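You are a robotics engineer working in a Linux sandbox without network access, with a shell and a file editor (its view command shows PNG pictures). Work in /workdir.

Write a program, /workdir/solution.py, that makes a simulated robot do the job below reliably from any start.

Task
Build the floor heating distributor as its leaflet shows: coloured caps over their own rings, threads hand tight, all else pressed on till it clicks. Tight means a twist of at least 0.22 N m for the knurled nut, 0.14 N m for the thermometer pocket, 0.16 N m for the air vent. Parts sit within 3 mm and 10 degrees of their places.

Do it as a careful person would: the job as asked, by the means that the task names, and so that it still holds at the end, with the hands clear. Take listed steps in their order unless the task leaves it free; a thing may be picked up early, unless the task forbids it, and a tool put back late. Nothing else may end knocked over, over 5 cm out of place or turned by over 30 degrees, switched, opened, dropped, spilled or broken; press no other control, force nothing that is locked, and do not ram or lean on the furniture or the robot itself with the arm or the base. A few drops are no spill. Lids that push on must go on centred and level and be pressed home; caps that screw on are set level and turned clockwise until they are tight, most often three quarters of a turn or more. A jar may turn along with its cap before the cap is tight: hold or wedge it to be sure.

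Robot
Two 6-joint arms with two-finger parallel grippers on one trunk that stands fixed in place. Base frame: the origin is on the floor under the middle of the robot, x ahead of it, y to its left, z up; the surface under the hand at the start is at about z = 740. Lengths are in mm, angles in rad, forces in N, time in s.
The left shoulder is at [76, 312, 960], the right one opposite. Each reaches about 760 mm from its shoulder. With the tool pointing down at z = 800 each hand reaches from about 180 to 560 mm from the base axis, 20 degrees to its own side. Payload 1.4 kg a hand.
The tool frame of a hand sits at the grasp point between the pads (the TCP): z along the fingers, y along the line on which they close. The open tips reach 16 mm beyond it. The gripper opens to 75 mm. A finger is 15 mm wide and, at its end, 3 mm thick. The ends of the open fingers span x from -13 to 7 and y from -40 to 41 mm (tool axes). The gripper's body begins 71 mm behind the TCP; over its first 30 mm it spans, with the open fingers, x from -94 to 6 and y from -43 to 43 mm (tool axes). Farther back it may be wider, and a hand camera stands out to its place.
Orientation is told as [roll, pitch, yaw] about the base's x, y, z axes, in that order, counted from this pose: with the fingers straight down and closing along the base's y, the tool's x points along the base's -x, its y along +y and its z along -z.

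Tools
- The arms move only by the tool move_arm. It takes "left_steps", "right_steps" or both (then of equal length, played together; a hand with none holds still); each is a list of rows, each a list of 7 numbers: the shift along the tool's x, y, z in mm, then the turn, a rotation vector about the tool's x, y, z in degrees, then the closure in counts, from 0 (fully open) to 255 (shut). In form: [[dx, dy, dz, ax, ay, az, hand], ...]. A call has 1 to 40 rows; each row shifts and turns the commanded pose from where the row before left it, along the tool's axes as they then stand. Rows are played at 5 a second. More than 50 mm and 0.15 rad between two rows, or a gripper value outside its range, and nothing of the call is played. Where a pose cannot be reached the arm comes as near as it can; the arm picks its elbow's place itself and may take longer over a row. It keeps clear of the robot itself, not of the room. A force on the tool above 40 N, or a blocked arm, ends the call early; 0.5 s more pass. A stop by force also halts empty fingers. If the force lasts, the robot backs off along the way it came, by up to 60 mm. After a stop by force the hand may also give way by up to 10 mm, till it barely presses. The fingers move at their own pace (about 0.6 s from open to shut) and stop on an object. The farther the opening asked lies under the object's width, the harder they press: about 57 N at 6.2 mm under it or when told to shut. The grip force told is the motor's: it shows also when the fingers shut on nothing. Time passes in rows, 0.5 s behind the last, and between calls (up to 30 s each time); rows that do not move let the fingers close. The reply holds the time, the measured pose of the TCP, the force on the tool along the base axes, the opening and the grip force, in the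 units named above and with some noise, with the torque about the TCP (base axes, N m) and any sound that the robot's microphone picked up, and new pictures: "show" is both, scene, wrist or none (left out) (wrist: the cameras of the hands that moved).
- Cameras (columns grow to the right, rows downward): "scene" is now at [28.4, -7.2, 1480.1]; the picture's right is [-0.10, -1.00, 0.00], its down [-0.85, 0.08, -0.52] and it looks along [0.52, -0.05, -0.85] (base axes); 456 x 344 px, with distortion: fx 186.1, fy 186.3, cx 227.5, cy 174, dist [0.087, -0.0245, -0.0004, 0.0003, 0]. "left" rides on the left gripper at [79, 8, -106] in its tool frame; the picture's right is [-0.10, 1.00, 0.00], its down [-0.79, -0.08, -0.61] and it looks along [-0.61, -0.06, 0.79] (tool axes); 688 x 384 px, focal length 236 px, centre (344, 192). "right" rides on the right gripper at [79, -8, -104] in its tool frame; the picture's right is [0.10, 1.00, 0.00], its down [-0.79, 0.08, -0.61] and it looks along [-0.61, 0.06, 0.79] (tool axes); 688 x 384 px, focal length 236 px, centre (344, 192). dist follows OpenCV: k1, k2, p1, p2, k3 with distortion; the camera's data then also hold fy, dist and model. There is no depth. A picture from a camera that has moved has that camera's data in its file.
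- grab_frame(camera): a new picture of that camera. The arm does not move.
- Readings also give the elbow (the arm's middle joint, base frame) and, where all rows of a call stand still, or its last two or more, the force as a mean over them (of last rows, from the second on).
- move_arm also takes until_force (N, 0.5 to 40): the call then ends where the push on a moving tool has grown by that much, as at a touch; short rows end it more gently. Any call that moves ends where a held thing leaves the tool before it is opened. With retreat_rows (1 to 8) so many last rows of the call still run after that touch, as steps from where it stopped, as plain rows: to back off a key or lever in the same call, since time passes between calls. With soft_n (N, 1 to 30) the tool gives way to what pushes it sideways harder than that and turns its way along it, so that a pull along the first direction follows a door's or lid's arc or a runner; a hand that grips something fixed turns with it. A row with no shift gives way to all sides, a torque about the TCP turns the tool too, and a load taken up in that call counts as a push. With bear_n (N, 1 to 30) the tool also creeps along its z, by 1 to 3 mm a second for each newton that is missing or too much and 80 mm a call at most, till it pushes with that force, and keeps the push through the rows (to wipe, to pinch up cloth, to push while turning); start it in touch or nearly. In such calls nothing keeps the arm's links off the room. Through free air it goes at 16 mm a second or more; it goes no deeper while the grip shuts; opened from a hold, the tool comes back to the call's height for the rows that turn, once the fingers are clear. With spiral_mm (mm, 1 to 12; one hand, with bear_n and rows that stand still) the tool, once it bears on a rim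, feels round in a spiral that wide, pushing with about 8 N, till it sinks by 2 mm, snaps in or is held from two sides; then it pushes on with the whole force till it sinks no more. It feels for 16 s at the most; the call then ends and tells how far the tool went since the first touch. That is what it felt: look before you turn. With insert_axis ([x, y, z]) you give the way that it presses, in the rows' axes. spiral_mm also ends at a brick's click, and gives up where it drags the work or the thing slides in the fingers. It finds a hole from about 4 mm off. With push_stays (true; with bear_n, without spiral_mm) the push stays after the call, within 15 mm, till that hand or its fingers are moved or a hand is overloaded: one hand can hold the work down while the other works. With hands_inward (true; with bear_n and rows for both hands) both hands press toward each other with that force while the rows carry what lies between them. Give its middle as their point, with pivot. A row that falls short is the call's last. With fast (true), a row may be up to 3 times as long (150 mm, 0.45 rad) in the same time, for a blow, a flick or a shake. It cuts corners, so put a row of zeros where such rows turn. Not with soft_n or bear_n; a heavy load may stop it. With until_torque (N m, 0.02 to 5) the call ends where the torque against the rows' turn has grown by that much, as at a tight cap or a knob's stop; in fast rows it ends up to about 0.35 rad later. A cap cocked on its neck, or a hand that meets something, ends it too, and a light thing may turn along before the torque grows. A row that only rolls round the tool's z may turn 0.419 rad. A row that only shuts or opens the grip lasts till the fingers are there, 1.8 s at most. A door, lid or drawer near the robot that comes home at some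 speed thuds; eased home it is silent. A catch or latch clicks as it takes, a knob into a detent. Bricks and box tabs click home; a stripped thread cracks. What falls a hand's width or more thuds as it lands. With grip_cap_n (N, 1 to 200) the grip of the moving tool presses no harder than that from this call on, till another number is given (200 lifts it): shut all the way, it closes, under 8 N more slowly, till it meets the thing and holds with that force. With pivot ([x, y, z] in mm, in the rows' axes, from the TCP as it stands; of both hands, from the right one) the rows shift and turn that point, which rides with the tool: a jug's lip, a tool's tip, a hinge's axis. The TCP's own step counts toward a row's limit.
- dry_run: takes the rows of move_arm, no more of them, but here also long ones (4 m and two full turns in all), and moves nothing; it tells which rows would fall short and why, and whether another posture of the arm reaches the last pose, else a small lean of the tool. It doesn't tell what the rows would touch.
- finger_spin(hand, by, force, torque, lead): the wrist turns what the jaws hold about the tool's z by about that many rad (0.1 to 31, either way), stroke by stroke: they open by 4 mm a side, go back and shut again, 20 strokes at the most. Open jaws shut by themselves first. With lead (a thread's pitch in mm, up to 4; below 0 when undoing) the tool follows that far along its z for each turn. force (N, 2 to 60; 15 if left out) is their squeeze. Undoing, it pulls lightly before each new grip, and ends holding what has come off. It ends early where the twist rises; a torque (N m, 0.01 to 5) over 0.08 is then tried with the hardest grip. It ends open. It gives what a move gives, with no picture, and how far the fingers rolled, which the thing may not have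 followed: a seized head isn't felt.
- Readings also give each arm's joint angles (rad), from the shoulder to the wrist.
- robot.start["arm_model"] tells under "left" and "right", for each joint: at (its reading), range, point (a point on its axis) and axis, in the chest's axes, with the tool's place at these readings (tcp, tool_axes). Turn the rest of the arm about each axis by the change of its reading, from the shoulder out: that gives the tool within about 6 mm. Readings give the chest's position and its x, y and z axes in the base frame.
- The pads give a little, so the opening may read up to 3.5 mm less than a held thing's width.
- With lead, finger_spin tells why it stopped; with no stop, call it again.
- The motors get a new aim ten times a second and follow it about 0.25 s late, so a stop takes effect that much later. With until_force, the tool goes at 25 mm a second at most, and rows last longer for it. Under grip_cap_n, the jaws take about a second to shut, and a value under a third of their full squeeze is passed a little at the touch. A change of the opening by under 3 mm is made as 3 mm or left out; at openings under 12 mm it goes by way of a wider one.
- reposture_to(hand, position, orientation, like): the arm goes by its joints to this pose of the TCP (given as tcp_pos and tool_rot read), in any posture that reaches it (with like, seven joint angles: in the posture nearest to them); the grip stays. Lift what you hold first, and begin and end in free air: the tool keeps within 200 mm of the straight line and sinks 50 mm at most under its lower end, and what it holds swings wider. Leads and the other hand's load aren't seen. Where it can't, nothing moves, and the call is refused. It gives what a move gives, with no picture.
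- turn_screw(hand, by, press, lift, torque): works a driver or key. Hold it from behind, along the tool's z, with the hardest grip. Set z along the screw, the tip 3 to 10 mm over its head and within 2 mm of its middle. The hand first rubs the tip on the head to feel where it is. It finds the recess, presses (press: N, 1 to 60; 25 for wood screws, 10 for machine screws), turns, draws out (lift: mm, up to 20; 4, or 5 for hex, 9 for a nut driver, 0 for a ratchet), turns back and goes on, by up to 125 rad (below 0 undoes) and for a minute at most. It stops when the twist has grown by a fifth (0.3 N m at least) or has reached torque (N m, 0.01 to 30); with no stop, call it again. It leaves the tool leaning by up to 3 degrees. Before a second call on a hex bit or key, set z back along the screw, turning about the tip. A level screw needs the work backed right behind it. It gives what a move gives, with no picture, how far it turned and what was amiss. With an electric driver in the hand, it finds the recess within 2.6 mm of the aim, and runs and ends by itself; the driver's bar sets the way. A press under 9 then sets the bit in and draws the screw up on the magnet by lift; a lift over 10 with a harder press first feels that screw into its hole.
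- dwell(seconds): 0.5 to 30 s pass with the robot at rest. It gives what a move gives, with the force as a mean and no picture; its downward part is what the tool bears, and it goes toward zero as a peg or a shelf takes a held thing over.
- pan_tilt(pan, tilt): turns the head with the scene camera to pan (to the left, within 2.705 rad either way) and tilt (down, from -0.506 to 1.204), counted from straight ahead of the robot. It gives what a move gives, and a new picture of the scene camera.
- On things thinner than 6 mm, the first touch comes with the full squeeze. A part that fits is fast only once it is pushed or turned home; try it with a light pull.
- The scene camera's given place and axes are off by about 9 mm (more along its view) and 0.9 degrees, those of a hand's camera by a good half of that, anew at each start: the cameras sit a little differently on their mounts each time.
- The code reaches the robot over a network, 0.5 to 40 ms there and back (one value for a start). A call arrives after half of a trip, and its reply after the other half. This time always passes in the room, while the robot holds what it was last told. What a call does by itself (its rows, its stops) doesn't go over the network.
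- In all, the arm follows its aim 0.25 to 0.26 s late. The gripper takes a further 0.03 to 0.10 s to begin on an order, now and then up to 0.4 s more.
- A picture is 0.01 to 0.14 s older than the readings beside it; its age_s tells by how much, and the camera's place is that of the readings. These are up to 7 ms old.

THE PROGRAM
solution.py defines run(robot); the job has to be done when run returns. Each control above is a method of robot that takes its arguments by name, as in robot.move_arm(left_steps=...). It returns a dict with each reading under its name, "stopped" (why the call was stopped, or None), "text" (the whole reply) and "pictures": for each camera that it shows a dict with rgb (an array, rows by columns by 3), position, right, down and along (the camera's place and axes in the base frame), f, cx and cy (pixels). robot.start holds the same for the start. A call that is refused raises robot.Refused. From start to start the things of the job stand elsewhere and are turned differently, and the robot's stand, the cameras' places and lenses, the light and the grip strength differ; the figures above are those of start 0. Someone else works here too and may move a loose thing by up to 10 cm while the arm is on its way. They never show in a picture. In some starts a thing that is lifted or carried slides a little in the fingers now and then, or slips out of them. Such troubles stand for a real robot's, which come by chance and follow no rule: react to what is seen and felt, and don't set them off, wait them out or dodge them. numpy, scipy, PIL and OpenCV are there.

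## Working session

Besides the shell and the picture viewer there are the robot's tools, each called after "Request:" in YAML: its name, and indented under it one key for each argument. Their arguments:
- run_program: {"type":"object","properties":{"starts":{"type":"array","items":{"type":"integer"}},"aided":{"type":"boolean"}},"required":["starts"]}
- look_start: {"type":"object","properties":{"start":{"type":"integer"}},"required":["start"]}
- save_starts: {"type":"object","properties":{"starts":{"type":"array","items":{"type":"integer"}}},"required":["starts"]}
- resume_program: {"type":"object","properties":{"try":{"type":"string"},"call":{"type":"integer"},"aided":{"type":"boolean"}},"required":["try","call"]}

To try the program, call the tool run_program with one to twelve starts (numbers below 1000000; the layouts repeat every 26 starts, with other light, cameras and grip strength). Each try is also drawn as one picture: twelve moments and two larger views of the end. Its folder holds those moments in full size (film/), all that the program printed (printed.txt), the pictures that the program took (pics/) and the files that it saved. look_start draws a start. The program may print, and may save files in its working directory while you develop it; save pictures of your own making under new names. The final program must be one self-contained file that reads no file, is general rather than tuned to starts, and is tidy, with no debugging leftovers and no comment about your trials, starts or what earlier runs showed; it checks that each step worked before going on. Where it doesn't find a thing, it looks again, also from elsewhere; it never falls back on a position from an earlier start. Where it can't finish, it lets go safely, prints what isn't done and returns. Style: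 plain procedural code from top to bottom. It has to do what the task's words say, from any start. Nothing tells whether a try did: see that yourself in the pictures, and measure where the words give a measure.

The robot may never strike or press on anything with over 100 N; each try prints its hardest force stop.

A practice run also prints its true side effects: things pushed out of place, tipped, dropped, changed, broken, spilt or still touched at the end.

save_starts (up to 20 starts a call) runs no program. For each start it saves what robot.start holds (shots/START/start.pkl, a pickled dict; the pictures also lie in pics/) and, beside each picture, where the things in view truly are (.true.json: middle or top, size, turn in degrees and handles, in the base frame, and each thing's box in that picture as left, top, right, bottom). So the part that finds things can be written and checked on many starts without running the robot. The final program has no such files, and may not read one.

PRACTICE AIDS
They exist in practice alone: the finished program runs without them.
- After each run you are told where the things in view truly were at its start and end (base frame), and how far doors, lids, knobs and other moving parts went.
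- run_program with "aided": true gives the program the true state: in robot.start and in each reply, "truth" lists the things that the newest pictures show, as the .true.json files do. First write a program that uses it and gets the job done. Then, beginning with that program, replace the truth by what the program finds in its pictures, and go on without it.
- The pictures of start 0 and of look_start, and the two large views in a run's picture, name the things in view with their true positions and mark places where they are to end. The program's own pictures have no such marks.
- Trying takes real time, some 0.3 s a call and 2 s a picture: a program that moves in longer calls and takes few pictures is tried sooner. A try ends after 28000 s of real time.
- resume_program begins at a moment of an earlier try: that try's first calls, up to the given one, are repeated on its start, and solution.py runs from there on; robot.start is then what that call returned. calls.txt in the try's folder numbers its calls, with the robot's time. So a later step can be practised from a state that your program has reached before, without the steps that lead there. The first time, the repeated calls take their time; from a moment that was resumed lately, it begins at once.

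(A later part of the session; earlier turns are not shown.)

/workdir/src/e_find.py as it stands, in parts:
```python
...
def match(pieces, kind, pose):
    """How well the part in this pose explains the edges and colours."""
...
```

```bash
cd /workdir; awk '$2>="#60" ' /dev/null; python3 - <<'EOF'
import re
L=open('/tmp/fake3/out.txt').read().splitlines()
for l in L:
    m=re.match(r'\s*([\d.]+) #(\d+) (\w+)',l)
    if m and (604<=int(m[2])<=640 or 745<=int(m[2])<=812 or 1015<=int(m[2])<=1030): print(l[:210])
EOF
```

```text
1136.5 #604 see_again kind=red own=0.99 mark=0.99 was=[-254.7  103.3   -8.9]t1h-162 pose=[-254.5  103.2   -9. ]t1h-163 sunk=-0.13 TRUE-EST=[-0.1  0.1 -0. ] t1 y0
1140.9 #608 close_on miss=[-0.17  0.19 -0.12 -0.01  0.   -0.01]
1143.6 #611 see_hold kind=red mark=0.91 loose=0.91 slid=False pose=[-255.4  103.4   28.5]t1h-164 d=[-0.33  0.05 -0.14] a=0.2 TRUE-EST=[ 0.   0.1 -0. ] t1 y0
1143.6 #611 deliver seat=inf place=2.13
1143.6 #611 set_down kind=red pose=[ -84.  -348.     0.1]t0h71
1149.7 #613 see_hold kind=red mark=0.90 loose=0.90 slid=False pose=[ -82.8 -346.    26. ]t0h-67 d=[-0.1   0.    0.09] a=0.1 TRUE-EST=[-0. -0. -0.] t0 y0
1156.1 #619 see_again kind=red own=0.94 mark=0.94 was=[ -82.8 -348.1    0.1]t0h71 pose=[ -83.  -348.2    0.1]t0h-50 sunk=0.03 TRUE-EST=[ 0.1 -0.  -0. ] t0 y0
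1156.1 #619 grasp kind=red arm=right cost=0.89 awkward=0.06 makeshift=False tool=[ -92.8 -345.2   18.8]t126h-17 width=36 pose=[ -83.  -348.2    0.1]t0h-50
1158.6 #621 see_again kind=red own=0.90 mark=0.97 was=[ -83.  -348.2    0.1]t0h-50 pose=[ -86.1 -347.2   21.9]t177h-11 sunk=0 TRUE-EST=[ 2.8 -0.9  1.1] t0 y0
1158.6 #621 trouble text=the part cannot be taken
1161.4 #623 grasp kind=red arm=right cost=2.51 awkward=0.15 makeshift=False tool=[ -93.1 -345.8   17.9]t129h-12 width=36 pose=[ -86.1 -347.2   21.9]t177h-11
1164.5 #625 see_again kind=red own=0.87 mark=0.87 was=[ -86.1 -347.2   21.9]t177h-11 pose=[ -85.3 -347.7   21.6]t177h-9 sunk=-0.38 TRUE-EST=[ 1.9 -0.4  1.5] t0 y0
1168.9 #629 close_on miss=[-0.13  0.05  0.06  0.    0.    0.  ]
1171.6 #632 see_hold kind=red mark=0.80 loose=0.80 slid=False pose=[ -85.9 -347.8   59.9]t175h-11 d=[ 0.28 -0.24 -0.22] a=2.2 TRUE-EST=[ 2.1 -0.4  1.5] t0 y0
1171.6 #632 deliver seat=inf place=2.37
1171.6 #632 set_down kind=red pose=[-267.8 -420.     8.9]t90h60
1180.1 #634 see_hold kind=red mark=0.77 loose=0.77 slid=False pose=[-269.1 -419.7   33.7]t90h60 d=[ 0.16 -0.04 -0.08] a=0.2 TRUE-EST=[-0.4 -1.3 -2.6] t95 y0
1186.4 #640 see_again kind=red own=0.82 mark=0.89 was=[-266.8 -418.7    8.9]t90h60 pose=[-255.7 -399.5    8.9]t90h-120 sunk=0 TRUE-EST=[ 0.  -0.2  0. ] t90 y0
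1186.4 #640 grasp kind=red arm=right cost=0.71 awkward=0.02 makeshift=False tool=[-263.6 -413.6   17.2]t150h60 width=36 pose=[-255.7 -399.5    8.9]t90h-120
1344.7 #745 feel height=91.50 foot=[-0.48 -0.09 93.42] force=[0.17 0.58 4.31]
1346.9 #746 push force=9 read=[-4.16 -1.61 13.85] moved=[-6.78 -1.56 -1.56] lag=[-0.05  1.71  0.71  7.49 -0.06 -0.22] stop=None clicked=False
1348.6 #747 push force=14 read=[-1.07 -3.04 23.98] moved=[-12.05  -2.87  -0.25] lag=[-0.02  2.89  1.39 10.74  0.1  -0.23] stop=None clicked=True
1353.4 #751 check_seat kind=green mark=0.91 off=[ 0.02  0.05  0.04 -0.   -0.   -0.05] TRUE-EST=[0. 0. 0.] t0 y0
1353.4 #751 done kind=green
1353.4 #751 grasp kind=blue arm=right cost=0.50 awkward=0.16 makeshift=False tool=[-215.5  -50.6    9.1]t132h16 width=36 pose=[-208.4  -48.6   -8.6]t0h130
1357.4 #753 see_again kind=blue own=1.00 mark=1.00 was=[-208.4  -48.6   -8.6]t0h130 pose=[-208.5  -48.8   -8.8]t1h115 sunk=-0.20 TRUE-EST=[-0.2  0.   0.1] t1 y0
1361.7 #757 close_on miss=[-0.02 -0.73  0.16  0.01 -0.    0.  ]
1364.4 #760 see_hold kind=blue mark=0.92 loose=0.91 slid=False pose=[-209.5  -49.8   29.7]t1h114 d=[-0.   -0.05  0.01] a=0.1 TRUE-EST=[ 0.  0. -0.] t1 y0
1364.4 #760 deliver seat=0.34 place=inf
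1364.4 #760 put_in kind=blue arm=right tool=[ -7.1 -94.2 110.2]t132h10
1369.1 #762 see_hold kind=blue mark=0.92 loose=0.91 slid=False pose=[ -0.7 -93.6 118.3]t0h100 d=[ 0.07 -0.   -0.1 ] a=0.0 TRUE-EST=[ 0.2  0.  -0. ] t0 y0
1369.1 #762 axis_of kind=insert mark=0.66 pose=[  0.  -92.9  45.7]t0h-148 TRUE-EST=[-0. -0.  0.] t0 y0
1372.1 #765 aimed along=-1 across=0 mouth=[  0.   -92.97 105.7 ] foot=[ -0.98 -93.54 108.48]
1373.8 #766 feel height=99.70 foot=[ -0.28  -0.11 100.4 ] force=[-2.5   0.76 -2.81]
1375.3 #767 feel height=93.70 foot=[-0.27 -0.12 94.28] force=[2.46 1.16 0.63]
1376.4 #768 feel height=91.50 foot=[-0.24 -0.12 93.29] force=[-3.23  0.32  1.69]
1378.3 #769 push force=9 read=[-3.63  0.67 15.26] moved=[-6.16 -0.94 -1.45] lag=[-0.02  1.61  0.66  7.2  -0.04 -0.23] stop=None clicked=False
1380.0 #770 push force=14 read=[-2.51 -1.84 21.2 ] moved=[-11.05  -1.66  -0.43] lag=[ 0.    2.69  1.28 10.4   0.1  -0.22] stop=None clicked=True
1384.6 #774 check_seat kind=blue mark=0.96 off=[ 0.05  0.08 -0.03  0.    0.    0.03] TRUE-EST=[0. 0. 0.] t0 y0
1384.6 #774 done kind=blue
1384.6 #774 grasp kind=pocket arm=left cost=1.46 awkward=0.00 makeshift=False tool=[-178.   324.    18.4]t177h21 width=24.00 pose=[-208.1  312.     0.4]t75h22
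1396.6 #777 see_again kind=pocket own=0.75 mark=0.75 was=[-208.1  312.     0.4]t75h22 pose=[-208.5  312.     1.5]t75h22 sunk=1.09 TRUE-EST=[ 0.7  0.2 -1.1] t75 y0
1400.9 #781 close_on miss=[ 0.31 -0.27 -0.16  0.    0.    0.  ]
1403.6 #784 see_hold kind=pocket mark=0.75 loose=0.76 slid=False pose=[-208.1  311.6   37.6]t74h22 d=[ 0.09  0.11 -0.04] a=0.8 TRUE-EST=[ 0.6  0.3 -0.9] t75 y0
1403.6 #784 deliver seat=inf place=1.41
1403.6 #784 set_down kind=pocket pose=[-276.3  329.7   -3.9]t75h45
1407.3 #786 see_hold kind=pocket mark=0.72 loose=0.72 slid=False pose=[-277.6  328.    22.3]t75h45 d=[ 0.28  0.05 -0.41] a=0.5 TRUE-EST=[ 0.8  0.6 -1.5] t76 y0
1413.6 #792 see_again kind=pocket own=0.72 mark=0.72 was=[-277.7  327.8   -3.9]t75h45 pose=[-277.7  327.7   -2.5]t75h45 sunk=1.48 TRUE-EST=[ 0.7  0.6 -1.5] t75 y0
1413.6 #792 grasp kind=pocket arm=left cost=0.45 awkward=0.01 makeshift=False tool=[-249.8  355.7   14.8]t159h-135 width=24.00 pose=[-277.7  327.7   -3.9]t75h45
1416.0 #794 see_again kind=pocket own=0.78 mark=0.78 was=[-277.7  327.7   -3.9]t75h45 pose=[-277.2  328.    -2.3]t76h45 sunk=1.60 TRUE-EST=[ 0.2  0.2 -1.4] t75 y0
1420.3 #798 close_on miss=[-0.06  0.09 -0.08 -0.   -0.   -0.01]
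1423.0 #801 see_hold kind=pocket mark=0.75 loose=0.75 slid=False pose=[-277.4  328.    35.3]t76h45 d=[ 0.27  0.16 -0.82] a=0.7 TRUE-EST=[ 0.1  0.1 -2.2] t75 y0
1423.0 #801 deliver seat=0.19 place=inf
1423.0 #801 put_in kind=pocket arm=left tool=[ -6.7 158.   74.6]t125h-25
1429.5 #803 see_hold kind=pocket mark=0.81 loose=0.80 slid=False pose=[ -0.7 155.1  68.3]t1h22 d=[ 0.07 -0.01 -0.07] a=0.3 TRUE-EST=[ 2.1 -1.  -0.4] t1 y0
1432.5 #806 aimed along=-1 across=0 mouth=[  0.  155.   55.4] foot=[ -0.61 155.13  58.85]
1434.2 #807 feel height=49.40 foot=[ 3.27 -1.43 55.03] force=[-0.83  0.64  3.82]
1436.2 #810 see_hold kind=pocket mark=0.80 loose=0.80 slid=False pose=[ -0.7 155.1  65. ]t1h53 d=[ 0.36  0.13 -0.5 ] a=0.5 TRUE-EST=[ 2.6 -1.4 -0.3] t2 y0
2041.3 #1015 feel height=49.40 foot=[ 3.49 -1.38 55.06] force=[-0.7   3.44  0.94]
2043.3 #1018 see_hold kind=pocket mark=0.80 loose=0.79 slid=False pose=[ -0.5 155.1  64.8]t0h-67 d=[ 0.51 -0.07 -0.71] a=0.4 TRUE-EST=[ 2.8 -1.1 -0.4] t2 y0
2047.1 #1021 aimed along=-1 across=0 mouth=[  0.  155.   55.4] foot=[ -1.34 155.97  57.82]
2048.8 #1022 feel height=49.40 foot=[ 3.47 -1.02 55.09] force=[ 0.3  -1.55  1.08]
2050.8 #1025 see_hold kind=pocket mark=0.82 loose=0.82 slid=False pose=[  1.2 154.9  64.7]t0h-60 d=[-0.44  0.11  0.57] a=0.2 TRUE-EST=[ 1.8 -1.5 -0.4] t2 y0
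2054.8 #1026 trouble text=a pose was out of reach
2055.7 #1027 deliver seat=0.18 place=inf
2055.7 #1027 put_in kind=pocket arm=left tool=[ -6.8 157.8  74.5]t125h-25
2059.7 #1028 travel arm=left goal=[ -6.8 157.8 110. ]t125h-25 miss=[-2.97  0.11 -2.81  0.01 -0.    0.01] rows=15 legs=1
2059.7 #1029 see_hold kind=pocket mark=0.81 loose=0.81 slid=False pose=[ -0.4 155.   71.6]t0h-163 d=[-0.02 -0.11  0.07] a=0.4 TRUE-EST=[ 2.  -1.1 -0.4] t2 y0
```

```bash
cd /workdir && ls src dev && wc -l src/* && cat src/a_head.py src/b_models.py
```

```text
dev:
__pycache__
all.pkl
arm.py
ba.pkl
base.py
build.py
cal1.pkl
cal10.pkl
cal11.pkl
cal2.pkl
cal3.pkl
cal4.pkl
cal5.pkl
cal6.pkl
cal7.pkl
cal8.pkl
cal9.pkl
cam.py
cams.pkl
close.pkl
col.pkl
data.py
ex.py
f1.py
f2.py
f3.py
f4.py
fake.py
found0.pkl
found1.pkl
found10.pkl
found11.pkl
found2.pkl
found3.pkl
found4.pkl
found5.pkl
found6.pkl
found7.pkl
found8.pkl
found9.pkl
g1.py
geo.py
gt.pkl
kin0.py
lib.py
mkdata.py
models.py
mont.py
mounts.pkl
o1
o2
probe.npy
q.py
rec.py
src_v1
summ.py
survey.pkl
sv
t1.py
t10.py
t11.py
t12.py
t13.py
t14.py
t15.py
t16.py
t17.py
t18.py
t19.py
t2.py
t20.py
t21.py
t22.py
t23.py
t24.py
t25.py
t26.py
t3.py
t4.py
t5.py
t6.py
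t7.py
t8.py
t9.py
t9b.py
tail.py

src:
a_head.py
b_models.py
c_arm.py
d_see.py
e_find.py
f_plan.py
g_move.py
h_survey.py
i_skills.py
j_run.py
  144 src/a_head.py
  121 src/b_models.py
  241 src/c_arm.py
  271 src/d_see.py
  245 src/e_find.py
  244 src/f_plan.py
   86 src/g_move.py
  163 src/h_survey.py
  305 src/i_skills.py
  121 src/j_run.py
 1941 total
"""Builds the floor heating distributor of the leaflet with both arms.

Everything is worked out in the distributor's frame: the origin lies on the board under the middle
of the bar, x points away from the robot, y to its left and z up.  Lengths are in mm, angles in rad.
A pose is a 4 x 4 matrix; a part's own z runs from its lower end to its upper end.
"""
from itertools import product
from types import SimpleNamespace as Record

import cv2
import numpy as np

DEG = np.pi / 180
EX, EY, EZ = np.eye(3)


# ---------------------------------------------------------------------------------------- geometry

def spin(vector):
    return cv2.Rodrigues(np.asarray(vector, float))[0]


def spin_of(R):
    axis = np.array([R[2, 1] - R[1, 2], R[0, 2] - R[2, 0], R[1, 0] - R[0, 1]]) / 2
    sine, cosine = np.linalg.norm(axis), (np.trace(R[:3, :3]) - 1) / 2
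    if cosine < -0.99:
        return cv2.Rodrigues(np.ascontiguousarray(R[:3, :3]))[0].ravel()
    return axis * np.arctan2(sine, cosine) / max(sine, 1e-12)


def frame(place=(0, 0, 0), turn=(0, 0, 0)):
    T = np.eye(4)
    T[:3, :3] = turn if np.ndim(turn) == 2 else spin(turn)
    T[:3, 3] = place
    return T


def inverse(T):
    return frame(-T[:3, :3].T @ T[:3, 3], T[:3, :3].T)


def carry(T, points):
    return np.asarray(points, float) @ T[:3, :3].T + T[:3, 3]


def nudge(x):
    return frame(x[:3], x[3:6])


def change(A, B):
    """The shift and turn from pose A to pose B, in A's axes."""
    D = inverse(A) @ B
    return np.r_[D[:3, 3], spin_of(D)]


def unit(v):
    v = np.asarray(v, float)
    return v / (np.linalg.norm(v, axis=-1, keepdims=True) + 1e-12)


def length(v):
    return np.linalg.norm(v, axis=-1)


def angle(a, b):
    return np.arccos(np.clip(unit(a) @ unit(b), -1, 1))


def shifted(T, by):
    return frame(by) @ T


def turned(T, about, turn):
    return frame(about, turn) @ frame(-np.asarray(about, float)) @ T


def raised(T, by):
    return shifted(T, (0, 0, by))


# ------------------------------------------------------------------- solids made of convex pieces

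def lathe(stuff, profile, T=np.eye(4), sides=20):
    """A turned body from its (radius, height) profile; with few sides, a prism over these flats."""
    a = (np.arange(sides) + 0.5) * 2 * np.pi / sides
    grow = 1.006 if sides > 8 else 1 / np.cos(np.pi / sides)
    rings = [carry(T, np.c_[grow * r * np.cos(a), grow * r * np.sin(a), np.full(sides, h)]) for r, h in profile]
    return [(stuff, rings[k], rings[k + 1]) for k in range(len(rings) - 1) if profile[k + 1][1] > profile[k][1]]


def block(stuff, x0, x1, y0, y1, z0, z1, T=np.eye(4)):
    low, high = (carry(T, [[x0, y0, z], [x1, y0, z], [x1, y1, z], [x0, y1, z]]) for z in (z0, z1))
    return [(stuff, low, high)]


def bore(radius, T):
    """The mouth of a hole that opens along the z of T."""
    return lathe('bore', [(radius, -0.05), (radius, 0.05)], T)


def moved(pieces, T):
    return [(stuff, carry(T, low), carry(T, high)) for stuff, low, high in pieces]


def solid(pieces):
    """Faces, edges and bounding balls of a list of (stuff, lower ring, upper ring)."""
    planes, balls, ends, faces, stuffs = [], [], [], [], []
    for stuff, low, high in pieces:
        n = len(low)
        nxt = np.roll(np.arange(n), -1)
        middle = (low.mean(0) + high.mean(0)) / 2
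        normals = unit(np.vstack([np.cross(low[nxt] + high[nxt] - low - high, high + high[nxt] - low - low[nxt])]
                                 + [np.cross(ring - ring.mean(0), ring[nxt] - ring.mean(0)).sum(0)
                                    for ring in (high, low)]))
        at = np.vstack([low, high[0], low[0]])
        normals *= np.sign(((at - middle) * normals).sum(1))[:, None]
        planes.append(np.c_[normals, (normals * at).sum(1)])
        balls.append([*middle, length(np.vstack([low, high]) - middle).max()])
        side, top, bottom = normals[:n], np.tile(normals[n], (n, 1)), np.tile(normals[n + 1], (n, 1))
        edges = [(high, high[nxt], top, side), (low, low[nxt], bottom, side), (low[nxt], high[nxt], side, side[nxt])]
        for a, b, one, other in edges[:1] if stuff == 'bore' else edges:
            ends.append(np.stack([a, b], 1))
            faces.append(np.stack([one, other], 1))
            stuffs += [stuff] * n
    faces = np.vstack(faces)
    return Record(pieces=pieces, planes=planes, balls=np.array(balls), ends=np.vstack(ends), faces=faces,
                  stuff=np.array(stuffs), sharp=(faces[:, 0] * faces[:, 1]).sum(1) < 0.75)


def hidden(shape, points, eye, slack=0.25):
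    """Which of the points the shape hides from the eye."""
    out = np.zeros(len(points), bool)
    rays, centres = eye - points, shape.balls[:, :3]
    square = (rays * rays).sum(1)[:, None] + 1e-9
    ahead = rays @ centres.T - (rays * points).sum(1)[:, None]
    t = np.clip(ahead / square, 0, 1)
    apart = (points * points).sum(1)[:, None] - 2 * points @ centres.T + (centres * centres).sum(1)
    near = apart - 2 * t * ahead + t * t * square < (shape.balls[:, 3] + 1) ** 2
    for k in np.flatnonzero(near.any(0)):
        i, planes = np.flatnonzero(near[:, k] & ~out), shape.planes[k]
        rate = rays[i] @ planes[:, :3].T + 1e-9
        t = (planes[:, 3] - slack - points[i] @ planes[:, :3].T) / rate
        out[i[np.where(rate < 0, t, 0).max(1) < np.where(rate > 0, t, 1).min(1)]] = True
    return out


# ------------------------------------------------------------------------ the things of this job

TABLE = -9.0
BOARD = (-160.0, 168.0, -424.0, 474.0)
BENCH = (-420.0, 150.0, -595.0, 625.0)  # the free part of the table
BAR_TOP, SEAT_TOP = 55.4, 69.7
COLOURS = ('red', 'yellow', 'green', 'blue')
SEATS = (93.0, 31.0, -31.0, -93.0)
POCKET_Y, VENT_Y, SPINDLE_Y = 155.0, -155.0, 218.0
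# The wooden holders: x, y, half width, height, bore radius, offset of the bores.
HOLDERS = {'insert': (-100, 405, 46.8, 26, 8.4, 30), 'pocket': (-70, 300, 18.6, 30, 6.4, 0),
           'dial': (-130, 230, 15.4, 33, 3.4, 0), 'vent': (-65, -245, 18.5, 13.5, 6.1, 0)}


def distributor():
    pieces = block('steel', -20, 20, -185, 185, 16.2, BAR_TOP)
    for colour, y in zip(COLOURS, SEATS):
        pieces += lathe('brass', [(11.9, BAR_TOP), (11.9, SEAT_TOP)], frame((0, y, 0)))
        pieces += bore(7.3, frame((0, y, SEAT_TOP)))
        outlet = frame((0, y, 31.3), -90 * DEG * EY)
        pieces += lathe('brass', [(8.3, 20), (8.3, 33)], outlet, 6) + lathe(colour, [(9.3, 33), (9.3, 51.3)], outlet)
        pieces += lathe('brass', [(6.1, 51.3), (6.1, 69.8)], outlet)
    pieces += bore(5.9, frame((0, POCKET_Y, BAR_TOP))) + bore(5.9, frame((0, VENT_Y, BAR_TOP)))
    pipe, neck = frame((0, 0, 35.7), -90 * DEG * EX), frame((0, SPINDLE_Y, 0))
    pieces += lathe('brass', [(15.4, 185), (15.4, 241.2)], pipe) + lathe('brass', [(15.1, 241.2), (15.1, 252.7)], pipe, 6)
    return pieces + lathe('brass', [(8.6, 35.7), (8.6, 59.4)], neck) + block('steel', -3.4, 3.4, -3.4, 3.4, 59.4, 69.2, neck)


def holes(name):
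    """Where the holder for this kind of part has its bores."""
    x, y, *_, offset = HOLDERS[name]
    return sorted({(x + a * offset, y + b * offset) for a in (1, -1) for b in (1, -1)})


def board():
    pieces = block('board', *BOARD, TABLE, 0)
    for name, (x, y, half, height, radius, _) in HOLDERS.items():
        pieces += block('wood', x - half, x + half, y - half, y + half, 0, height)
        for hole in holes(name):
            pieces += bore(radius, frame((*hole, height)))
    return pieces


FIXTURE = solid(distributor() + board())

# A finger's sections along the tool's z: z, x of the edge near the camera, x of the far edge, thickness.
FINGER = np.array([[13, 7.0, -6.7, 1.4], [4, 7.0, -15.0, 3.3], [-5, 6.9, -21.5, 4.8], [-18, 8.7, -29.7, 6.1],
                   [-30, 8.4, -37.5, 11.6], [-50, 9.0, -53.0, 19.3]])
OPEN = 75.0


def gripper(width):
    """The gripper's pieces in the tool's axes, at this opening."""
    sections = [(-72, 9, -62, 26), (-56, 9, -57, 24), *FINGER[::-1], (16, 3, -4, 1.2)]
    pieces = block('black', -94, 8, -52, 52, -101, -68)
    for side in (1, -1):
        rings = [np.array([[near, 0, z], [near, thick, z], [far, thick, z], [far, 0, z]]) for z, near, far, thick in sections]
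        rings = [(ring + width / 2 * EY) * (1, side, 1) for ring in rings]
        pieces += [('black', low, high) for low, high in zip(rings, rings[1:])]
    return pieces


def new_kind(name, pieces, rests):
    """rests: the tilts of its axis, in degrees, in which it can lie still."""
    corners = np.vstack([np.vstack(piece[1:]) for piece in pieces])
    return Record(name=name, shape=solid(pieces), stuff=pieces[0][0], corners=corners, height=round(corners[:, 2].max()),
                  reach=length(corners - (0, 0, corners[:, 2].max() / 2)).max(), rests=rests, holds=None)


FLIPPED = frame(turn=np.pi * EX)
KINDS = {kind.name: kind for kind in [
    new_kind('insert', lathe('brass', [(6.6, 0), (7.3, 1.2), (7.3, 24), (11.3, 24), (11.3, 27), (6.6, 27), (6.6, 45.8)])
             + lathe('steel', [(3.8, 45.8), (3.8, 60)]), (0, 81, 103)),
    new_kind('nut', lathe('steel', [(17, 0), (17, 18)]) + bore(7.3, frame((0, 0, 18))) + bore(12.4, FLIPPED), (0, 90, 180)),
    *[new_kind(colour, lathe(colour, [(18, 0), (18, 19.8), (14.6, 23)]) + bore(4.2, FLIPPED), (0, 90, 180)) for colour in COLOURS],
    new_kind('pocket', lathe('brass', [(4.8, 0), (5.6, 1.2), (5.6, 28)]) + lathe('brass', [(11.65, 28), (11.65, 42)], sides=6)
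             + bore(3.2, frame((0, 0, 42))), (0, 75, 90, 180)),
    new_kind('dial', lathe('steel', [(2.7, 0), (2.7, 31), (20.7, 31), (20.7, 43.7)]), (0, 60, 90, 180)),
    new_kind('vent', lathe('brass', [(5.25, 0), (5.25, 9), (7.2, 9), (15.8, 17.7), (15.8, 53.7), (3.65, 53.7), (3.65, 66)]), (0, 90)),
    new_kind('tip', lathe('black', [(8.3, 0), (8.3, 14.2), (4.5, 16.2)]) + bore(4, FLIPPED), (0, 90, 180)),
    new_kind('handle', block('orange', -8.8, 8.8, -8.8, 8.8, 0, 15.5) + block('orange', -2.9, 2.9, 9.4, 29.7, 3.8, 24)
             + block('orange', -2.9, 2.9, -29.7, -9.4, 3.8, 24) + lathe('bore', [(4.1, -0.05), (4.1, 0.05)], FLIPPED, 4),
             (0, 90, 123, 180)),
]}


def new_seat(name, y, home, loose, mouth, clear=None, twist=0):
    """Heights of the part's lower end: at home, how much higher it stops unfastened, where it has to find its way in,
    and where it is clear of the seat; twist is what makes its thread tight."""
    return Record(kind=KINDS[name], pose=frame((0, y, home)), loose=loose, mouth=mouth, clear=clear or mouth, twist=twist,
                  clicks=name != 'insert' and not twist, part=None, done=False)


def leaflet():
    """The seats, in the order in which they are filled."""
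    return [*[new_seat('insert', y, 45.7, 0, SEAT_TOP) for y in SEATS],
            *[new_seat('nut', y, 60, 4.5, 78.5, 105.7, twist=0.22) for y in SEATS],
            *[new_seat(colour, y, 92.5, 1, 105.7) for colour, y in zip(COLOURS, SEATS)],
            new_seat('pocket', POCKET_Y, 27.4, 4.5, BAR_TOP, twist=0.14), new_seat('vent', VENT_Y, 45.3, 4.5, BAR_TOP, twist=0.16),
            new_seat('dial', POCKET_Y, 38.4, 1, 69.4), new_seat('tip', VENT_Y, 101, 1, 111.3),
            new_seat('handle', SPINDLE_Y, 59.4, 1, 69.2)]


def ground(points):
    """The height of the board or the table under the points."""
    x, y = points[..., 0], points[..., 1]
    return np.where((x > BOARD[0]) & (x < BOARD[1]) & (y > BOARD[2]) & (y < BOARD[3]), 0.0, TABLE)


def middle(kind, pose):
    return carry(pose, (0, 0, kind.height / 2))


def resting(kind, place, yaw, tilt):
    """The pose of a part that rests with its middle over the place and its top tilted toward the yaw."""
    T = frame((place[0], place[1], 0), spin(yaw * EZ) @ spin(tilt * EY)) @ frame((0, 0, -kind.height / 2))
    corners = carry(T, kind.corners)
    floor = BAR_TOP if abs(place[0]) < 20 and abs(place[1]) < 185 else ground(corners)
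    return raised(T, (floor - corners[:, 2]).max())
```

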